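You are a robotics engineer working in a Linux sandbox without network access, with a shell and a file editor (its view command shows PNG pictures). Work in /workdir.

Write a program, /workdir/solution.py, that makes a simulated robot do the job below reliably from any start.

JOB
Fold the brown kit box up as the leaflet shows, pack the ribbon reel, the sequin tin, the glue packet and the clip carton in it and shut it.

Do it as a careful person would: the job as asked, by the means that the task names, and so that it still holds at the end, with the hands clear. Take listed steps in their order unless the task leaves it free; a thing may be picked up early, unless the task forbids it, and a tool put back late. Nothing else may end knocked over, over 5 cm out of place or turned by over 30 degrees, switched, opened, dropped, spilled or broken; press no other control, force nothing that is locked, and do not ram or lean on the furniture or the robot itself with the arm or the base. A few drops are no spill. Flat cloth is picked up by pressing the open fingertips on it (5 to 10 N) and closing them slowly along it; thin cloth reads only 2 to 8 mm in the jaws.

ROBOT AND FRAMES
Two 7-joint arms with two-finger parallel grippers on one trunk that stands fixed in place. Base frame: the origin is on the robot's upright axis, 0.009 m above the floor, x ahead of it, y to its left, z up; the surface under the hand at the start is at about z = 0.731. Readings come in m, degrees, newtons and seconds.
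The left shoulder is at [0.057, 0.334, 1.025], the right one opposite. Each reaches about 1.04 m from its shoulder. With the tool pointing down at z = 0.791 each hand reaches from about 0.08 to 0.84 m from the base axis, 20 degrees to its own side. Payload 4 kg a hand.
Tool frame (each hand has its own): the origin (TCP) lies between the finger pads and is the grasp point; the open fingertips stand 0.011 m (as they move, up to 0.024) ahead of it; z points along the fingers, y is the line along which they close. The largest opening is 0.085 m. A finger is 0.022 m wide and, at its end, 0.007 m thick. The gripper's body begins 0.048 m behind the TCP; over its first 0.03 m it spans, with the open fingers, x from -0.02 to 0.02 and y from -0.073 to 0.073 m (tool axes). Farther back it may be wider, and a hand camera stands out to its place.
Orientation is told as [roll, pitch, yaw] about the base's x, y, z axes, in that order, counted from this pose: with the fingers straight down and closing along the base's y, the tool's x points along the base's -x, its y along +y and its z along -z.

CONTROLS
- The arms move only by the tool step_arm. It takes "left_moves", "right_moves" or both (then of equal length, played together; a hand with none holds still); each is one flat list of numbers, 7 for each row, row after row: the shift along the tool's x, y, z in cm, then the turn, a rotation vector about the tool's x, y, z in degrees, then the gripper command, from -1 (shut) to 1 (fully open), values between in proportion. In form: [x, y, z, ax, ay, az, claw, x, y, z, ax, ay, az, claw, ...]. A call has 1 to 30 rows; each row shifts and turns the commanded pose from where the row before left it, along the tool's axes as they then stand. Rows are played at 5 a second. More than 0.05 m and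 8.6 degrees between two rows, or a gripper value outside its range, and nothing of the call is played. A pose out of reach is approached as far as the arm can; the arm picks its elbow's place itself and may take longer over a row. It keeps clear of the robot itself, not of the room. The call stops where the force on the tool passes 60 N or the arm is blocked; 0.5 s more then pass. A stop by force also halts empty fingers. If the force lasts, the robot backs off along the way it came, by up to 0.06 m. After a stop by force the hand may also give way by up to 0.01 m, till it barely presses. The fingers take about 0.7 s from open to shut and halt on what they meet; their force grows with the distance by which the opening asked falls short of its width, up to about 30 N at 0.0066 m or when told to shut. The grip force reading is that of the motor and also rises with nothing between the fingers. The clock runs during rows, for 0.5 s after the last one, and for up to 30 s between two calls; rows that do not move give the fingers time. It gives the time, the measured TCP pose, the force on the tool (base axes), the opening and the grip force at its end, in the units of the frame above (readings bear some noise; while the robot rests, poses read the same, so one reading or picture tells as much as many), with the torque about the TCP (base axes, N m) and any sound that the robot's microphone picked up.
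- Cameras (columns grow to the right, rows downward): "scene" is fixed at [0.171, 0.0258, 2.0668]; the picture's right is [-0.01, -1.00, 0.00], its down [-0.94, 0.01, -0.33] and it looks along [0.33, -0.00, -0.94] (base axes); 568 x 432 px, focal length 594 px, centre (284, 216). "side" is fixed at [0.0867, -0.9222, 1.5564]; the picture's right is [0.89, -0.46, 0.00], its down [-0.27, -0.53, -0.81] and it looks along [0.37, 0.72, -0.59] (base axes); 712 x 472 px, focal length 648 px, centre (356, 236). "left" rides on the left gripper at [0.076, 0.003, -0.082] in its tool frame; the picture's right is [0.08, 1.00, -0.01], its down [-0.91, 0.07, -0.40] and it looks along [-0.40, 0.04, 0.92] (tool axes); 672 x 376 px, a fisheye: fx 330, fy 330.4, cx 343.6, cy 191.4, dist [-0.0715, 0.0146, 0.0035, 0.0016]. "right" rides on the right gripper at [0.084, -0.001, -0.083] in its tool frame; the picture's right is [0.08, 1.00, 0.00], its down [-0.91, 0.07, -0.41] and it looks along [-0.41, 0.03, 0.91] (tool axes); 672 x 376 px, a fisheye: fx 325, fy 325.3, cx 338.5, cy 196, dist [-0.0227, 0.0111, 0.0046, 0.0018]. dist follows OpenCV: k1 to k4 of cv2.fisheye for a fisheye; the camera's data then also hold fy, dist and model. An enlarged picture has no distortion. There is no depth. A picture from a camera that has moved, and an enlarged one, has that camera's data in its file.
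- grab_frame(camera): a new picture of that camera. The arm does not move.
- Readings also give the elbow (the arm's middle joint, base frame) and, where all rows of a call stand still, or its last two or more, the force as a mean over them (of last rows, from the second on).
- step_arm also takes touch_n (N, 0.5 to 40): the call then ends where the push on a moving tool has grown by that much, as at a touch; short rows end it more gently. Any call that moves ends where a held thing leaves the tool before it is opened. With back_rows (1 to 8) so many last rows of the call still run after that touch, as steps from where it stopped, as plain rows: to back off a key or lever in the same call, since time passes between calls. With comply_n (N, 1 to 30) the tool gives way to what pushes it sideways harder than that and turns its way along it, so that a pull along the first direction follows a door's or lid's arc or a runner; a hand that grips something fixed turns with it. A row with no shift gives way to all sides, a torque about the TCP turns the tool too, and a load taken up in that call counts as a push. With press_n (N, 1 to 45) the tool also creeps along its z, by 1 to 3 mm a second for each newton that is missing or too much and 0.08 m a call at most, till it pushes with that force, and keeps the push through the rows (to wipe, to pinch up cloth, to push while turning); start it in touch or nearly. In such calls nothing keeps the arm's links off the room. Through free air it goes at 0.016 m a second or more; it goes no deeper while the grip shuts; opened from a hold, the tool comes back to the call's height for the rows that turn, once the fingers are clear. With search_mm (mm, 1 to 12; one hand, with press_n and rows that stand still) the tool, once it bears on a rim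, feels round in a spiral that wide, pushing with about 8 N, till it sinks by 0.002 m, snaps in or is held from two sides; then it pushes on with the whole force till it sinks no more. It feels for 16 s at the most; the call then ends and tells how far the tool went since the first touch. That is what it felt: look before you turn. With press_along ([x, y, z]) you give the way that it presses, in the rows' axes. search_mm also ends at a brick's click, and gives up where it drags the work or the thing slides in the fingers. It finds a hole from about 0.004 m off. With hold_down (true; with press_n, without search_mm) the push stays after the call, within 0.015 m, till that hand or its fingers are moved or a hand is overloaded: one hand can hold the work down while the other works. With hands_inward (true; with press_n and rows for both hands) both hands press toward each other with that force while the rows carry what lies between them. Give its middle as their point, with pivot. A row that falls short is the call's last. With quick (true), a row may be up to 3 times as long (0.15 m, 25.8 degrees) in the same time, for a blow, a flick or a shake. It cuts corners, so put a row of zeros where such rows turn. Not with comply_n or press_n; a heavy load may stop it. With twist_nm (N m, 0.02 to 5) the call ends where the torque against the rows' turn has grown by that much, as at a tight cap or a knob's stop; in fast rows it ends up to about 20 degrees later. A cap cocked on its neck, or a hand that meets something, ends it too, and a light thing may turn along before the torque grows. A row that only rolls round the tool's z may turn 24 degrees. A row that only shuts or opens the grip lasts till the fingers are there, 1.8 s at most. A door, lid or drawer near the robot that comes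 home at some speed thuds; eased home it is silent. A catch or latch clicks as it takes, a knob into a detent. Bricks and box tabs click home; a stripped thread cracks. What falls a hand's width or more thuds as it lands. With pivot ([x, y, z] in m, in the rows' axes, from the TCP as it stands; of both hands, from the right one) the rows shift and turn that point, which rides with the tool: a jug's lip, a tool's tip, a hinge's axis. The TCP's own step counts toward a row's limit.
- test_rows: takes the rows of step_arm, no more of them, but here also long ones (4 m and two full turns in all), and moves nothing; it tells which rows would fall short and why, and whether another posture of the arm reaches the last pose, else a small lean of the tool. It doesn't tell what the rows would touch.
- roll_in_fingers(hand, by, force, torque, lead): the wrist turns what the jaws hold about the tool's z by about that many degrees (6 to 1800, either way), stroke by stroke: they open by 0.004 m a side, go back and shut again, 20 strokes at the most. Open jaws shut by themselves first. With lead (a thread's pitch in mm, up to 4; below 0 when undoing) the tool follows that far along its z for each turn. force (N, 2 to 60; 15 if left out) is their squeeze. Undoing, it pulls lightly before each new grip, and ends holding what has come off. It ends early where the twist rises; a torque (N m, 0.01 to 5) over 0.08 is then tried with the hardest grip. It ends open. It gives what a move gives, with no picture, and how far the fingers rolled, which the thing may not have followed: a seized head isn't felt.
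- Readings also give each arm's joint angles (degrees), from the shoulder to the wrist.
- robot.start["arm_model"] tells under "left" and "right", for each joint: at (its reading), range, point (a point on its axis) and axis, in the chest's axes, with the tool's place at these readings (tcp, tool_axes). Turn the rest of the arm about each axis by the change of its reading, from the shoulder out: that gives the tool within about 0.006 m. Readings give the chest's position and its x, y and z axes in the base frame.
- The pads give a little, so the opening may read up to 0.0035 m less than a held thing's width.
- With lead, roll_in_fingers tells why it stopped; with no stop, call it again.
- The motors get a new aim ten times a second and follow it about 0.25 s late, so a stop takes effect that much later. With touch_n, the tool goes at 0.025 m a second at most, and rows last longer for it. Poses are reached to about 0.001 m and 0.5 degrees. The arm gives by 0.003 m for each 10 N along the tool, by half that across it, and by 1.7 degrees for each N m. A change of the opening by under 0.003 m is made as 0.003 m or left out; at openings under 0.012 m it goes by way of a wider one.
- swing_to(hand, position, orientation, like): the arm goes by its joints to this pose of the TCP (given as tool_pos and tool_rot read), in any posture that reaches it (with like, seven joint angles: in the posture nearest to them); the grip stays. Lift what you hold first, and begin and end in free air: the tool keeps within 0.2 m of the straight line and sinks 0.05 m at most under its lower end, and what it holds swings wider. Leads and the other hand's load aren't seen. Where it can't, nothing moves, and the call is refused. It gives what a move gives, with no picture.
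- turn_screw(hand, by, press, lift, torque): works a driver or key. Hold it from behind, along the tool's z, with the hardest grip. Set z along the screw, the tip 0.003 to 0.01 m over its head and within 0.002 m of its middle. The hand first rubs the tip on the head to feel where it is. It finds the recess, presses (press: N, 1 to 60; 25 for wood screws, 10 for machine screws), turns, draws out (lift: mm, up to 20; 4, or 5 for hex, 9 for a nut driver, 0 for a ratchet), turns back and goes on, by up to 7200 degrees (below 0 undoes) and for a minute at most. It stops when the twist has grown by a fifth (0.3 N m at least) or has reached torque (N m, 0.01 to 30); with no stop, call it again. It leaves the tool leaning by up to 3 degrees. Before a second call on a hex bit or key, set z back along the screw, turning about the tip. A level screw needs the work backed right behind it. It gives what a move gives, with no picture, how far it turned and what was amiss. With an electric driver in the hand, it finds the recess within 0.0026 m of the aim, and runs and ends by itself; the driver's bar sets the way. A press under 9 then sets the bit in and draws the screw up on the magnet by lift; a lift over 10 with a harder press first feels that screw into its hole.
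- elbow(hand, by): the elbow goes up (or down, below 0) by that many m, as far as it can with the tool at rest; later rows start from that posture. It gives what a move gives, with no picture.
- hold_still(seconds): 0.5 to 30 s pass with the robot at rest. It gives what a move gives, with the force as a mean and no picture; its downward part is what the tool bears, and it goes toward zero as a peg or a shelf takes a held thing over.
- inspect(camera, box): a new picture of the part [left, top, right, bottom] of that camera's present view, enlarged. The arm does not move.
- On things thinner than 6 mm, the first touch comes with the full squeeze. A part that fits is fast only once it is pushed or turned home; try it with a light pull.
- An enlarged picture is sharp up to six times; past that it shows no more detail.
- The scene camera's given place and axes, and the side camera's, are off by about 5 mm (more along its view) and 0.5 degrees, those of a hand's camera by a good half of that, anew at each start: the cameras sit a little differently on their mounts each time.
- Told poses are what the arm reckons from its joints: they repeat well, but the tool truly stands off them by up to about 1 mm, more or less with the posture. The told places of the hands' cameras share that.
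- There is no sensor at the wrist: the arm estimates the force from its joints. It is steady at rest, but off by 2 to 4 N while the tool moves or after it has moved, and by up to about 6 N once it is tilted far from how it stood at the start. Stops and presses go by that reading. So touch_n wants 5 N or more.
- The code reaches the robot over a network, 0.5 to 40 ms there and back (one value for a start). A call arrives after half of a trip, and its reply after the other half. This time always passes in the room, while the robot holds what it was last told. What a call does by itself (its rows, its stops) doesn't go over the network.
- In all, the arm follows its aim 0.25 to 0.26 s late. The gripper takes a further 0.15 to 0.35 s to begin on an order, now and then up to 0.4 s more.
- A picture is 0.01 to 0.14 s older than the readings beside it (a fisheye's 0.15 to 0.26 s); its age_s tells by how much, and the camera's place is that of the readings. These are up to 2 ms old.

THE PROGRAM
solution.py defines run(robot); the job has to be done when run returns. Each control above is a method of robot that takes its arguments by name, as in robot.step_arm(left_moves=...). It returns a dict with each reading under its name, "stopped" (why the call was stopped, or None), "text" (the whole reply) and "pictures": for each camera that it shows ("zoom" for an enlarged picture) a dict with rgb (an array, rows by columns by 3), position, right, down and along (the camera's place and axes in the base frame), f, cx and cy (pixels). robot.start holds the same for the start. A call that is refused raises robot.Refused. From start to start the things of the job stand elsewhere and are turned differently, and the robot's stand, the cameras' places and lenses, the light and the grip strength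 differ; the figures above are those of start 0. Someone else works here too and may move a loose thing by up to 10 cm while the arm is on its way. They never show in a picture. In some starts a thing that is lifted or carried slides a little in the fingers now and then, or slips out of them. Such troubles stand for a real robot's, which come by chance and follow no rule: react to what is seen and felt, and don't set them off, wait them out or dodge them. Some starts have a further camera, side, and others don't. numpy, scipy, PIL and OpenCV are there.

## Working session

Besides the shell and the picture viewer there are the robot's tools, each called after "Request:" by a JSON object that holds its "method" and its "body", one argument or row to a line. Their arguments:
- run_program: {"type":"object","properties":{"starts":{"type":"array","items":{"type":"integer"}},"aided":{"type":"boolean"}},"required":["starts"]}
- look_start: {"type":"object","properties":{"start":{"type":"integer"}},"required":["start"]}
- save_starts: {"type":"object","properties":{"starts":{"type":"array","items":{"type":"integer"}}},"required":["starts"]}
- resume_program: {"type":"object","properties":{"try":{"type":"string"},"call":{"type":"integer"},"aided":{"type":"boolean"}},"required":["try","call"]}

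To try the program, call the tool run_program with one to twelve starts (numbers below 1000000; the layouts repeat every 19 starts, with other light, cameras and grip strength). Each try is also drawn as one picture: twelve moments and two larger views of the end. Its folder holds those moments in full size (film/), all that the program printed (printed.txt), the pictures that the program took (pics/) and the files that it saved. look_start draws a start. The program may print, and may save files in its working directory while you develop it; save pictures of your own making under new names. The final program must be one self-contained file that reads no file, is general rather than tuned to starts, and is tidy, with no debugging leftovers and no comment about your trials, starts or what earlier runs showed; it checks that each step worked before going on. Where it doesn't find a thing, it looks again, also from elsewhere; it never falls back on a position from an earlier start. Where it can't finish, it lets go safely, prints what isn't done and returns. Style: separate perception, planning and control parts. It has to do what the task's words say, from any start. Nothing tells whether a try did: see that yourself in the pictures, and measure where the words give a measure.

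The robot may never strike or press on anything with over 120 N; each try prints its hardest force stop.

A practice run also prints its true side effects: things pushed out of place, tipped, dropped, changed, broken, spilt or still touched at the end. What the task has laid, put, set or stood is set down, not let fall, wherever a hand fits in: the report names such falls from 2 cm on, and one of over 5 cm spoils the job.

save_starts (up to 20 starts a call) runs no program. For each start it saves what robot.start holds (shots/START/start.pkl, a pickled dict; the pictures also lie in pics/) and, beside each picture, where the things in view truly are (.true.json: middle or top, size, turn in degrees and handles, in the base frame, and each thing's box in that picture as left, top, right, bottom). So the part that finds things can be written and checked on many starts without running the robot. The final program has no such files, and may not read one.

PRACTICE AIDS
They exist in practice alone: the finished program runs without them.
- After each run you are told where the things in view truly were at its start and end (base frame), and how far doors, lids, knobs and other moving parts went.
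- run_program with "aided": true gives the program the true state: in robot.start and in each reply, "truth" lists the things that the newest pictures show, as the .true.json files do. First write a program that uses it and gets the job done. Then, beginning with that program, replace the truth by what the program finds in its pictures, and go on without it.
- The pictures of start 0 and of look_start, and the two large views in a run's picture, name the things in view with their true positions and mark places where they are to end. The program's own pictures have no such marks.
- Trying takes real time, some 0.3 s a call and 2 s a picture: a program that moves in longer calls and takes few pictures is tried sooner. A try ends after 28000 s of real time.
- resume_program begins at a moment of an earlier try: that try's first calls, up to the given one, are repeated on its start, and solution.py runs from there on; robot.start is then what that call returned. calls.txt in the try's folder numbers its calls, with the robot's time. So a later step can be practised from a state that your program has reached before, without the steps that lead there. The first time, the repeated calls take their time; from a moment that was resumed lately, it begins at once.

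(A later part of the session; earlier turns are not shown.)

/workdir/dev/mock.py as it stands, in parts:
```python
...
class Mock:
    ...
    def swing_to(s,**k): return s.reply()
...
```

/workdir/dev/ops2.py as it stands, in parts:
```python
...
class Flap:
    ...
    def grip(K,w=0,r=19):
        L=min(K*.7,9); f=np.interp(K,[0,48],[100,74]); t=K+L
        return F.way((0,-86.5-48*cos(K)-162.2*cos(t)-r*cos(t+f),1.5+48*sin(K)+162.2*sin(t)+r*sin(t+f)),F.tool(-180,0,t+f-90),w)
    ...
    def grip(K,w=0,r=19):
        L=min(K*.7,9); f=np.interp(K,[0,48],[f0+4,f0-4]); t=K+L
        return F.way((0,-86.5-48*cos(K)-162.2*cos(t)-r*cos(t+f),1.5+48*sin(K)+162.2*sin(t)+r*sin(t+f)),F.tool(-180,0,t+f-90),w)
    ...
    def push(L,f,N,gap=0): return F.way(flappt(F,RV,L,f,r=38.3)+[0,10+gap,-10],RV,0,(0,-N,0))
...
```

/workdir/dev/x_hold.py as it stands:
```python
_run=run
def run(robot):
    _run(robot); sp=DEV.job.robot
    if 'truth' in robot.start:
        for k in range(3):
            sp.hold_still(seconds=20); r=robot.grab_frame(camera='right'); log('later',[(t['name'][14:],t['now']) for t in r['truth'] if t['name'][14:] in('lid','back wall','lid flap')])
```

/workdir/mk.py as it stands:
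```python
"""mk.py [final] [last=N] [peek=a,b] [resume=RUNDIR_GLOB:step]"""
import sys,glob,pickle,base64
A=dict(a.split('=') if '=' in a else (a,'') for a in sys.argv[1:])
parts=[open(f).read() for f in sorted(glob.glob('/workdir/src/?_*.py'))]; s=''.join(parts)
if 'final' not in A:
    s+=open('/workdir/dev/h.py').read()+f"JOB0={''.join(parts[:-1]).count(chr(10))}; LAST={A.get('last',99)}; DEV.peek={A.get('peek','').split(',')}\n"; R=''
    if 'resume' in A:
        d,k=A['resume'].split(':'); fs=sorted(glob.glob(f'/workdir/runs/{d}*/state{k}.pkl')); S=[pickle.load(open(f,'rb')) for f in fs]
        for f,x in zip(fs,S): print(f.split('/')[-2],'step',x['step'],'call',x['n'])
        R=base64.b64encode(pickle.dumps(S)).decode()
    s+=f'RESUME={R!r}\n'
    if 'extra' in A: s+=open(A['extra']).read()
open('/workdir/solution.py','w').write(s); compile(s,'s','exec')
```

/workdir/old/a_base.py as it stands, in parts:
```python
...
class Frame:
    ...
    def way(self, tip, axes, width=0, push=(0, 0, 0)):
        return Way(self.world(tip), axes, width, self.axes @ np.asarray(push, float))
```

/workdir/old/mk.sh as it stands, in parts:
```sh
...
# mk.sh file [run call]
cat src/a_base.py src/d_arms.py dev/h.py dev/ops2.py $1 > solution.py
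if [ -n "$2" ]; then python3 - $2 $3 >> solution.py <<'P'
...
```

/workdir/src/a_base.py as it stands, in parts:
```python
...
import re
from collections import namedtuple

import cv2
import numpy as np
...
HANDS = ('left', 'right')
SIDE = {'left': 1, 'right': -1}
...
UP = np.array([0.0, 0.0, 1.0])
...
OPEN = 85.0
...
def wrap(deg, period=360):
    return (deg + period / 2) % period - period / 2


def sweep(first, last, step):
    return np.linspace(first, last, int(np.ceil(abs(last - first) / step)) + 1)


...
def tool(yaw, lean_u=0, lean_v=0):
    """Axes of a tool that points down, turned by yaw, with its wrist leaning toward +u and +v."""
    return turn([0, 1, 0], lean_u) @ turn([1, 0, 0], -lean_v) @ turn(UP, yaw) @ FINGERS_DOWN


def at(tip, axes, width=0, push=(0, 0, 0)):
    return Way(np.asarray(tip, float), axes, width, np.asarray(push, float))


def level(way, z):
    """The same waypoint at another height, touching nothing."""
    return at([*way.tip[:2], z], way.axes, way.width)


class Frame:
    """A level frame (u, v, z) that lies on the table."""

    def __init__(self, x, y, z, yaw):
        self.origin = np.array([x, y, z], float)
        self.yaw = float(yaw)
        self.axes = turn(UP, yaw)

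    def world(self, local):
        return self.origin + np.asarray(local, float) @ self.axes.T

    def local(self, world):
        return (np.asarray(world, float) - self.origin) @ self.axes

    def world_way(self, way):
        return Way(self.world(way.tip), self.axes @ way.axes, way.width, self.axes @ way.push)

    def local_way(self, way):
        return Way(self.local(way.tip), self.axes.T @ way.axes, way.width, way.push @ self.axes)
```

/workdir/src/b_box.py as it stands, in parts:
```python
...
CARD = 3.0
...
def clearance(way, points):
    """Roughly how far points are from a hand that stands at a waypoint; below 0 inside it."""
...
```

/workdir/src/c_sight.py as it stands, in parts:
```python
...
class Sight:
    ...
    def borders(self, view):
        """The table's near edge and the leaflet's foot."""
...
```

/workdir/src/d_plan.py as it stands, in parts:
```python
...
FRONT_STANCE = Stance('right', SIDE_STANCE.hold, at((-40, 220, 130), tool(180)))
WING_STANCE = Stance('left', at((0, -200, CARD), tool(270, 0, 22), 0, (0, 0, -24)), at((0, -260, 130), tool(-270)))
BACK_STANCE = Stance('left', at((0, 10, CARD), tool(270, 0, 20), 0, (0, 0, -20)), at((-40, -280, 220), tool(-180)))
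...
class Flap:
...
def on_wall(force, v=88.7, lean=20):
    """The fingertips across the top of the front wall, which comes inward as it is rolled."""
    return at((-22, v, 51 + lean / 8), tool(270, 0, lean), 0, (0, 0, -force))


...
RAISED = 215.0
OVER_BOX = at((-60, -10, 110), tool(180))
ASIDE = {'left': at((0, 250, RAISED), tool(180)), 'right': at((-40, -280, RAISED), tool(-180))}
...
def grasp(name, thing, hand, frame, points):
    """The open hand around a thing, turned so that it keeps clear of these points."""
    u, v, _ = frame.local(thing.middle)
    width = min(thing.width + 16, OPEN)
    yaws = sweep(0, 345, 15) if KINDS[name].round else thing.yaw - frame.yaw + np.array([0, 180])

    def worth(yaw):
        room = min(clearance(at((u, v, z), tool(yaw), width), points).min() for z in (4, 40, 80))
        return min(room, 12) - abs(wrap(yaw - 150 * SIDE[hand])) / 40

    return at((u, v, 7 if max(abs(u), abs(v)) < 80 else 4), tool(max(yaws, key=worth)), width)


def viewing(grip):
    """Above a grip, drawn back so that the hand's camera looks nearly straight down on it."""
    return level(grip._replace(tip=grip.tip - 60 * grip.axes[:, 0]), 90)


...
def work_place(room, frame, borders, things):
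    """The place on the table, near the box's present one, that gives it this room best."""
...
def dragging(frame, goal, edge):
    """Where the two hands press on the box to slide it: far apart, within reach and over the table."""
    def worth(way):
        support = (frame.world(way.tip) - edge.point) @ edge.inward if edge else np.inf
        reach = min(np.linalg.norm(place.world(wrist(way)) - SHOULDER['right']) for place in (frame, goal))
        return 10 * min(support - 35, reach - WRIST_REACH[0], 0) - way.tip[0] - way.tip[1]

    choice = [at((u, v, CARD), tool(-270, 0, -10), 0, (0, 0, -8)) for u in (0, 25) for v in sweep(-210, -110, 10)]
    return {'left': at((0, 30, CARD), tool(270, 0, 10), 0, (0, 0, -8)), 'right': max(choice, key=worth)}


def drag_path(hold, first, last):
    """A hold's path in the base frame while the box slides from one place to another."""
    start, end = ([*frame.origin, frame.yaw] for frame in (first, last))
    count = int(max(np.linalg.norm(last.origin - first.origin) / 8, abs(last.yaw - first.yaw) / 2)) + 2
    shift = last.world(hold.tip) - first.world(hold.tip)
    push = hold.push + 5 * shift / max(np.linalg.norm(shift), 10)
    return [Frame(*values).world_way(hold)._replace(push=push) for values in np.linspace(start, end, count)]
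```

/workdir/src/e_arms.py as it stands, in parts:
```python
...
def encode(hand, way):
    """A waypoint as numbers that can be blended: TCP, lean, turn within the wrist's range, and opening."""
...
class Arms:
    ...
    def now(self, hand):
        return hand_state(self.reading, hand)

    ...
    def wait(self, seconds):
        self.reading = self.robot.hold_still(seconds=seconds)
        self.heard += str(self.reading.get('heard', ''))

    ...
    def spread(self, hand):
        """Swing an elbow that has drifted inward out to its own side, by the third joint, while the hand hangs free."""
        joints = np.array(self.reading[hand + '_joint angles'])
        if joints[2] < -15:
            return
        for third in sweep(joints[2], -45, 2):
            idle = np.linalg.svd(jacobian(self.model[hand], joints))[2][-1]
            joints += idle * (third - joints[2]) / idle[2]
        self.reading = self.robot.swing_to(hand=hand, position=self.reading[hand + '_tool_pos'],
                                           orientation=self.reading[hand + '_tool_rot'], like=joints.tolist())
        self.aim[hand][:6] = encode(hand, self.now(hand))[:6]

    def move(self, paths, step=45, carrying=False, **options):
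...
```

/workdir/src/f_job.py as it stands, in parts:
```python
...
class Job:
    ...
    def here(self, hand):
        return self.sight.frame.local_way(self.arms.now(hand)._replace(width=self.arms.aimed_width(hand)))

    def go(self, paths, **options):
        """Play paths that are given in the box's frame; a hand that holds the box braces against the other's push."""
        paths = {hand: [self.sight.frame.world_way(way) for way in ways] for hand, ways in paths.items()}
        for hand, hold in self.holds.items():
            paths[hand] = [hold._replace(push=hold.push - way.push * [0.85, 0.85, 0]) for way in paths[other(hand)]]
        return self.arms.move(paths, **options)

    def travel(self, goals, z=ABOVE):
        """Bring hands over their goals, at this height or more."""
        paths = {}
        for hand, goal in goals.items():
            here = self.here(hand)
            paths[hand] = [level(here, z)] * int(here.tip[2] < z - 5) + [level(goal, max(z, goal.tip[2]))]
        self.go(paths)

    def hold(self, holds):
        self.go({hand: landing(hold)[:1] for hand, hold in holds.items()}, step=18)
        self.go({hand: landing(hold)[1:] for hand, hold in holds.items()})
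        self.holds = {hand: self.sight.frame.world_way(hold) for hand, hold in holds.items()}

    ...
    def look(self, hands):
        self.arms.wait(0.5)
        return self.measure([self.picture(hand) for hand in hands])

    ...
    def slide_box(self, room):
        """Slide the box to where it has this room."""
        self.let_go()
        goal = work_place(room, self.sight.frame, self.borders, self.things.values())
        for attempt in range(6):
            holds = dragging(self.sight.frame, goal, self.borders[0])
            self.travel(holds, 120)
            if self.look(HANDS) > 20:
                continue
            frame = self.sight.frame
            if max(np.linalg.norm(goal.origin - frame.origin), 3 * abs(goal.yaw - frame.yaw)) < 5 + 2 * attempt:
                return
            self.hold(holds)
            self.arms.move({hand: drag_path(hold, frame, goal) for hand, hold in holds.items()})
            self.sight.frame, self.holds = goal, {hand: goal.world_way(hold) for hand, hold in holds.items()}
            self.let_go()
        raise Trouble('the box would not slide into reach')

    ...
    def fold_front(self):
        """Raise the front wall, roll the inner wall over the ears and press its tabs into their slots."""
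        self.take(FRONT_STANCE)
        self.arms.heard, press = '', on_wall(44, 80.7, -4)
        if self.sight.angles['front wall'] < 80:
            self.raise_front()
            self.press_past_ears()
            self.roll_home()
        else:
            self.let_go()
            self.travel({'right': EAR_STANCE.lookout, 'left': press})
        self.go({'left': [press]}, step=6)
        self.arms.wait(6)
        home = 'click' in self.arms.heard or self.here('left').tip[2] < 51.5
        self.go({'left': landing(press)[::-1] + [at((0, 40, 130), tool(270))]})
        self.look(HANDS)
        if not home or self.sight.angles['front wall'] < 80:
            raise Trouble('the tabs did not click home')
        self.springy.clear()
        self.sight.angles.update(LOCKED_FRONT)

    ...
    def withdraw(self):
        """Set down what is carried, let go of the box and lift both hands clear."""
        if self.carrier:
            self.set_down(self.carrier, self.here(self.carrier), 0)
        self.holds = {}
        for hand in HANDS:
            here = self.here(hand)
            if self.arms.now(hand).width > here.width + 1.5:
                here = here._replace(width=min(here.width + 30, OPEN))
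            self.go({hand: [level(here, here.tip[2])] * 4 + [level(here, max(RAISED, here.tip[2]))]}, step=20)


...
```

```bash
cd /workdir && python3 - <<'E'
def sub(p,pairs):
    s=open(p).read()
    for a,b in pairs:
        assert s.count(a)==1,a
        s=s.replace(a,b)
    open(p,'w').write(s)
sub('src/a_base.py',[('''class Frame:''','''def backed_off(way, z):
    """The same waypoint drawn back along the fingers, to this height at least, touching nothing."""
    return at(way.tip + way.axes[:, 2] * max(z - way.tip[2], 0) / way.axes[2, 2], way.axes, way.width)


class Frame:''')])
sub('src/d_plan.py',[("OVER_BOX = at((-60, -10, 110), tool(180))","OVER_BOX = at((-10, -10, 140), tool(180))"),
("grip.tip - 60 * grip.axes[:, 0]","grip.tip - 30 * grip.axes[:, 0]"),
('''    """Where the two hands press on the box to slide it: far apart, within reach and over the table."""
''','''    """Where the two hands press on the box to slide it: far apart, within reach and over the table.

    The hand that has the longer way presses harder, or its fingers would slip on the card.
    """
'''),
('''    choice = [at((u, v, CARD), tool(-270, 0, -10), 0, (0, 0, -8)) for u in (0, 25) for v in sweep(-210, -110, 10)]
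    return {'left': at((0, 30, CARD), tool(270, 0, 10), 0, (0, 0, -8)), 'right': max(choice, key=worth)}
''','''    choice = [at((u, v, CARD + 1.5), tool(-270, 0, -10)) for u in (0, 25) for v in sweep(-210, -110, 10)]
    holds = {'left': at((0, 30, CARD + 1.5), tool(270, 0, 10)), 'right': max(choice, key=worth)}
    ways = {hand: np.linalg.norm(goal.world(hold.tip) - frame.world(hold.tip)) for hand, hold in holds.items()}
    return {hand: hold._replace(push=-UP * (4 + 12 * ways[hand] / max(*ways.values(), 1))) for hand, hold in holds.items()}
'''),
("push = hold.push + 5 * shift / max(np.linalg.norm(shift), 10)","push = hold.push - 0.5 * hold.push[2] * shift / max(np.linalg.norm(shift), 10)"),
('''    """The open hand around a thing, turned so that it keeps clear of these points."""
    u, v, _ = frame.local(thing.middle)
    width = min(thing.width + 16, OPEN)
''','''    """The open hand around a thing, turned and opened so that it keeps clear of these points."""
    u, v, _ = frame.local(thing.middle)
'''),
('''    def worth(yaw):
        room = min(clearance(at((u, v, z), tool(yaw), width), points).min() for z in (4, 40, 80))
        return min(room, 12) - abs(wrap(yaw - 150 * SIDE[hand])) / 40

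    return at((u, v, 7 if max(abs(u), abs(v)) < 80 else 4), tool(max(yaws, key=worth)), width)
''','''    def room(yaw, width):
        return min(clearance(at((u, v, z), tool(yaw), width), points).min() for z in (4, 40, 80))

    for spare in (16, 9):
        width = min(thing.width + spare, OPEN)
        yaw = max(yaws, key=lambda yaw: min(room(yaw, width), 12) - abs(wrap(yaw - 150 * SIDE[hand])) / 40)
        if room(yaw, width) > 0:
            break
    return at((u, v, 7 if max(abs(u), abs(v)) < 80 else 4), tool(yaw), width)
'''),
("at((0, -260, 130), tool(-270)))","at((0, -285, 130), tool(-270)))")])
sub('src/e_arms.py',[('''        self.reading = self.robot.swing_to(hand=hand, position=self.reading[hand + '_tool_pos'],
                                           orientation=self.reading[hand + '_tool_rot'], like=joints.tolist())
        self.aim[hand][:6] = encode(hand, self.now(hand))[:6]
''','''        with suppress(self.robot.Refused):
            self.reading = self.robot.swing_to(hand=hand, position=self.reading[hand + '_tool_pos'],
                                               orientation=self.reading[hand + '_tool_rot'], like=joints.tolist())
            self.aim[hand][:6] = encode(hand, self.now(hand))[:6]
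'''),("by the third joint, while the hand hangs free.","by the third joint, if there is room.")])
sub('src/a_base.py',[("from collections import namedtuple\n","from collections import namedtuple\nfrom contextlib import suppress\n")])
sub('src/f_job.py',[('''        for attempt in range(6):
            holds = dragging(self.sight.frame, goal, self.borders[0])
            self.travel(holds, 120)
            if self.look(HANDS) > 20:
                continue
            frame = self.sight.frame
            if max(np.linalg.norm(goal.origin - frame.origin), 3 * abs(goal.yaw - frame.yaw)) < 5 + 2 * attempt:
                return
''','''        for slides in range(7):
            self.travel(dragging(self.sight.frame, goal, self.borders[0]), 120)
            self.look(HANDS)
            frame = self.sight.frame
            if slides > 2:
                goal = work_place(room, frame, self.borders, self.things.values())
            if max(np.linalg.norm(goal.origin - frame.origin), 3 * abs(goal.yaw - frame.yaw)) < 5 + 2 * slides:
                return
            holds = dragging(frame, goal, self.borders[0])
            self.travel(holds, 120)
'''),
('''        self.arms.heard, press = '', on_wall(44, 80.7, -4)
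''','''        presses = [on_wall(force, 80.7, -4) for force in (44, 50, 56)]
'''),
("'left': press})","'left': presses[0]})"),
('''        self.go({'left': [press]}, step=6)
        self.arms.wait(6)
        home = 'click' in self.arms.heard or self.here('left').tip[2] < 51.5
''','''        for press in presses:
            self.go({'left': [press]}, step=6)
            self.arms.wait(6)
            if self.arms.heard.count('click') > 1:
                break
        home = 'click' in self.arms.heard or self.here('left').tip[2] < 51.5
'''),
('''            self.go({hand: [level(here, here.tip[2])] * 4 + [level(here, max(RAISED, here.tip[2]))]}, step=20)''',
'''            self.go({hand: [backed_off(here, 0)] * 4 + [backed_off(here, RAISED)]}, step=20)''')])
E
for d in runs/05[45]*; do echo $d $(grep -c 'pick:346' $d/log.txt) $(grep -c 'pick:351' $d/log.txt) $(grep -c 'take:52' $d/log.txt) $(grep -h SOUND $d/log.txt | sed 's/.*SOUND//' | cut -c1-30); done; (timeout 500 python3 dev/mock.py 0 2 6 & timeout 500 python3 dev/mock.py 12 10 11 & wait) 2>&1 | grep -v roll_home
```

```text
runs/054_start1 4 4 7 click, click
runs/054_start2 5 5 6 click, click T: B=80 C=98 L=-
runs/054_start7 4 4 6 click, click
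runs/054_start9 4 4 6 click, click
runs/055_start57 5 5 6 click, click
runs/055_start60 6 6 5 click, click
runs/055_start61 4 4 6 click, click
runs/055_start63 15 1 5 click, click
runs/055_start65 6 6 5 click, click
runs/055_start67 17 17 5 click, click
runs/055_start68 6 6 5 click, click
runs/055_start69 5 5 8 click, click
start 0
The box is folded, packed and shut.
  calls 408 time 570 pictures 82
start 2
The box is folded, packed and shut.
  calls 423 time 581 pictures 84
start 6
The box is folded, packed and shut.
  calls 417 time 576 pictures 84
start 12
The box is folded, packed and shut.
  calls 408 time 570 pictures 82
start 10
The box is folded, packed and shut.
  calls 417 time 581 pictures 84
start 11
The box is folded, packed and shut.
  calls 417 time 583 pictures 84
```

```bash
cd /workdir && for d in 054_start2 055_start57 055_start69; do echo $d; grep -B7 -A6 'pick:359' runs/$d/log.txt | cut -c1-130; done
```

```text
054_start2
  #288 left ribbon reel: 455.4,155.9,-90.0,45.7,44.7 err 0.4,0.9,0.0,-3.3,-4.3
#289 pick:343 |r -40,-279,216
#290 pick:344 |l -26,301,215 w=60.3 g=0
#291 pick:346 |l -26,301,90 w=60.3 g=0
  #293 left sequin tin: 502.1,414.1,45.0,44.5,43.8 err -0.9,1.1,0.0,-2.5,-3.2
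#294 pick:351 |l 29.3,275.7,40.4 w=60.3 g=0
  #296 left sequin tin: 507.2,465.7,-46.3,50.0,46.1 err 6.2,-6.3,0.0,3.0,-0.9
#297 pick:359 |l 29,277,80 w=60.3 g=0
#298 pick:346 |l -16,359,90 w=63.7 g=0
  #300 left sequin tin: 501.1,473.2,36.9,44.7,44.3 err 0.1,1.2,0.0,-2.3,-2.7
#301 pick:351 |l 32.0,335.8,39.3 w=60.3 g=0
  #303 left sequin tin: 502.6,472.2,0.0,47.7,44.7 err 1.6,0.2,0.0,0.7,-2.3
#304 pick:354 |l 31.5,335.6,4.6 w=60.3 g=0
#305 pick:356 |l 31.5,335.5,4.7 w=46.0 g=1
055_start57
#264 pick:343 |r -40,-281,215
#265 pick:344 |l -59,335,216 w=64.0 g=0
#266 pick:346 |l -60,335,90 w=64.0 g=0
#268 spot:320 left T: K=40
  #268 left ribbon reel: 511.5,345.0,-90.0,50.7,49.7 err -0.5,0.0,0.0,-2.3,-3.3
#269 pick:351 |l -7.5,305.0,40.4 w=67.2 g=0
  #271 left ribbon reel: 560.0,366.0,-90.0,50.7,49.7 err 0.0,-1.0,0.0,-2.3,-3.3
#272 pick:359 |l -7,305,80 w=67.2 g=0
#273 pick:346 |l -9,352,91 w=67.2 g=0
  #275 left ribbon reel: 559.5,367.0,-90.0,50.7,49.7 err -0.5,0.0,0.0,-2.3,-3.3
#276 pick:351 |l 43.1,322.9,40.6 w=67.2 g=0
  #278 left ribbon reel: 561.0,366.5,-90.0,49.7,49.7 err 1.0,-0.5,0.0,-3.3,-3.3
#279 pick:354 |l 41.8,323.7,4.0 w=66.9 g=0
#280 pick:356 |l 41.9,323.8,4.4 w=52.5 g=2
055_start69
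```

```bash
cd /workdir && python3 mk.py extra=dev/x_hold.py
```

```text
(no output)
```

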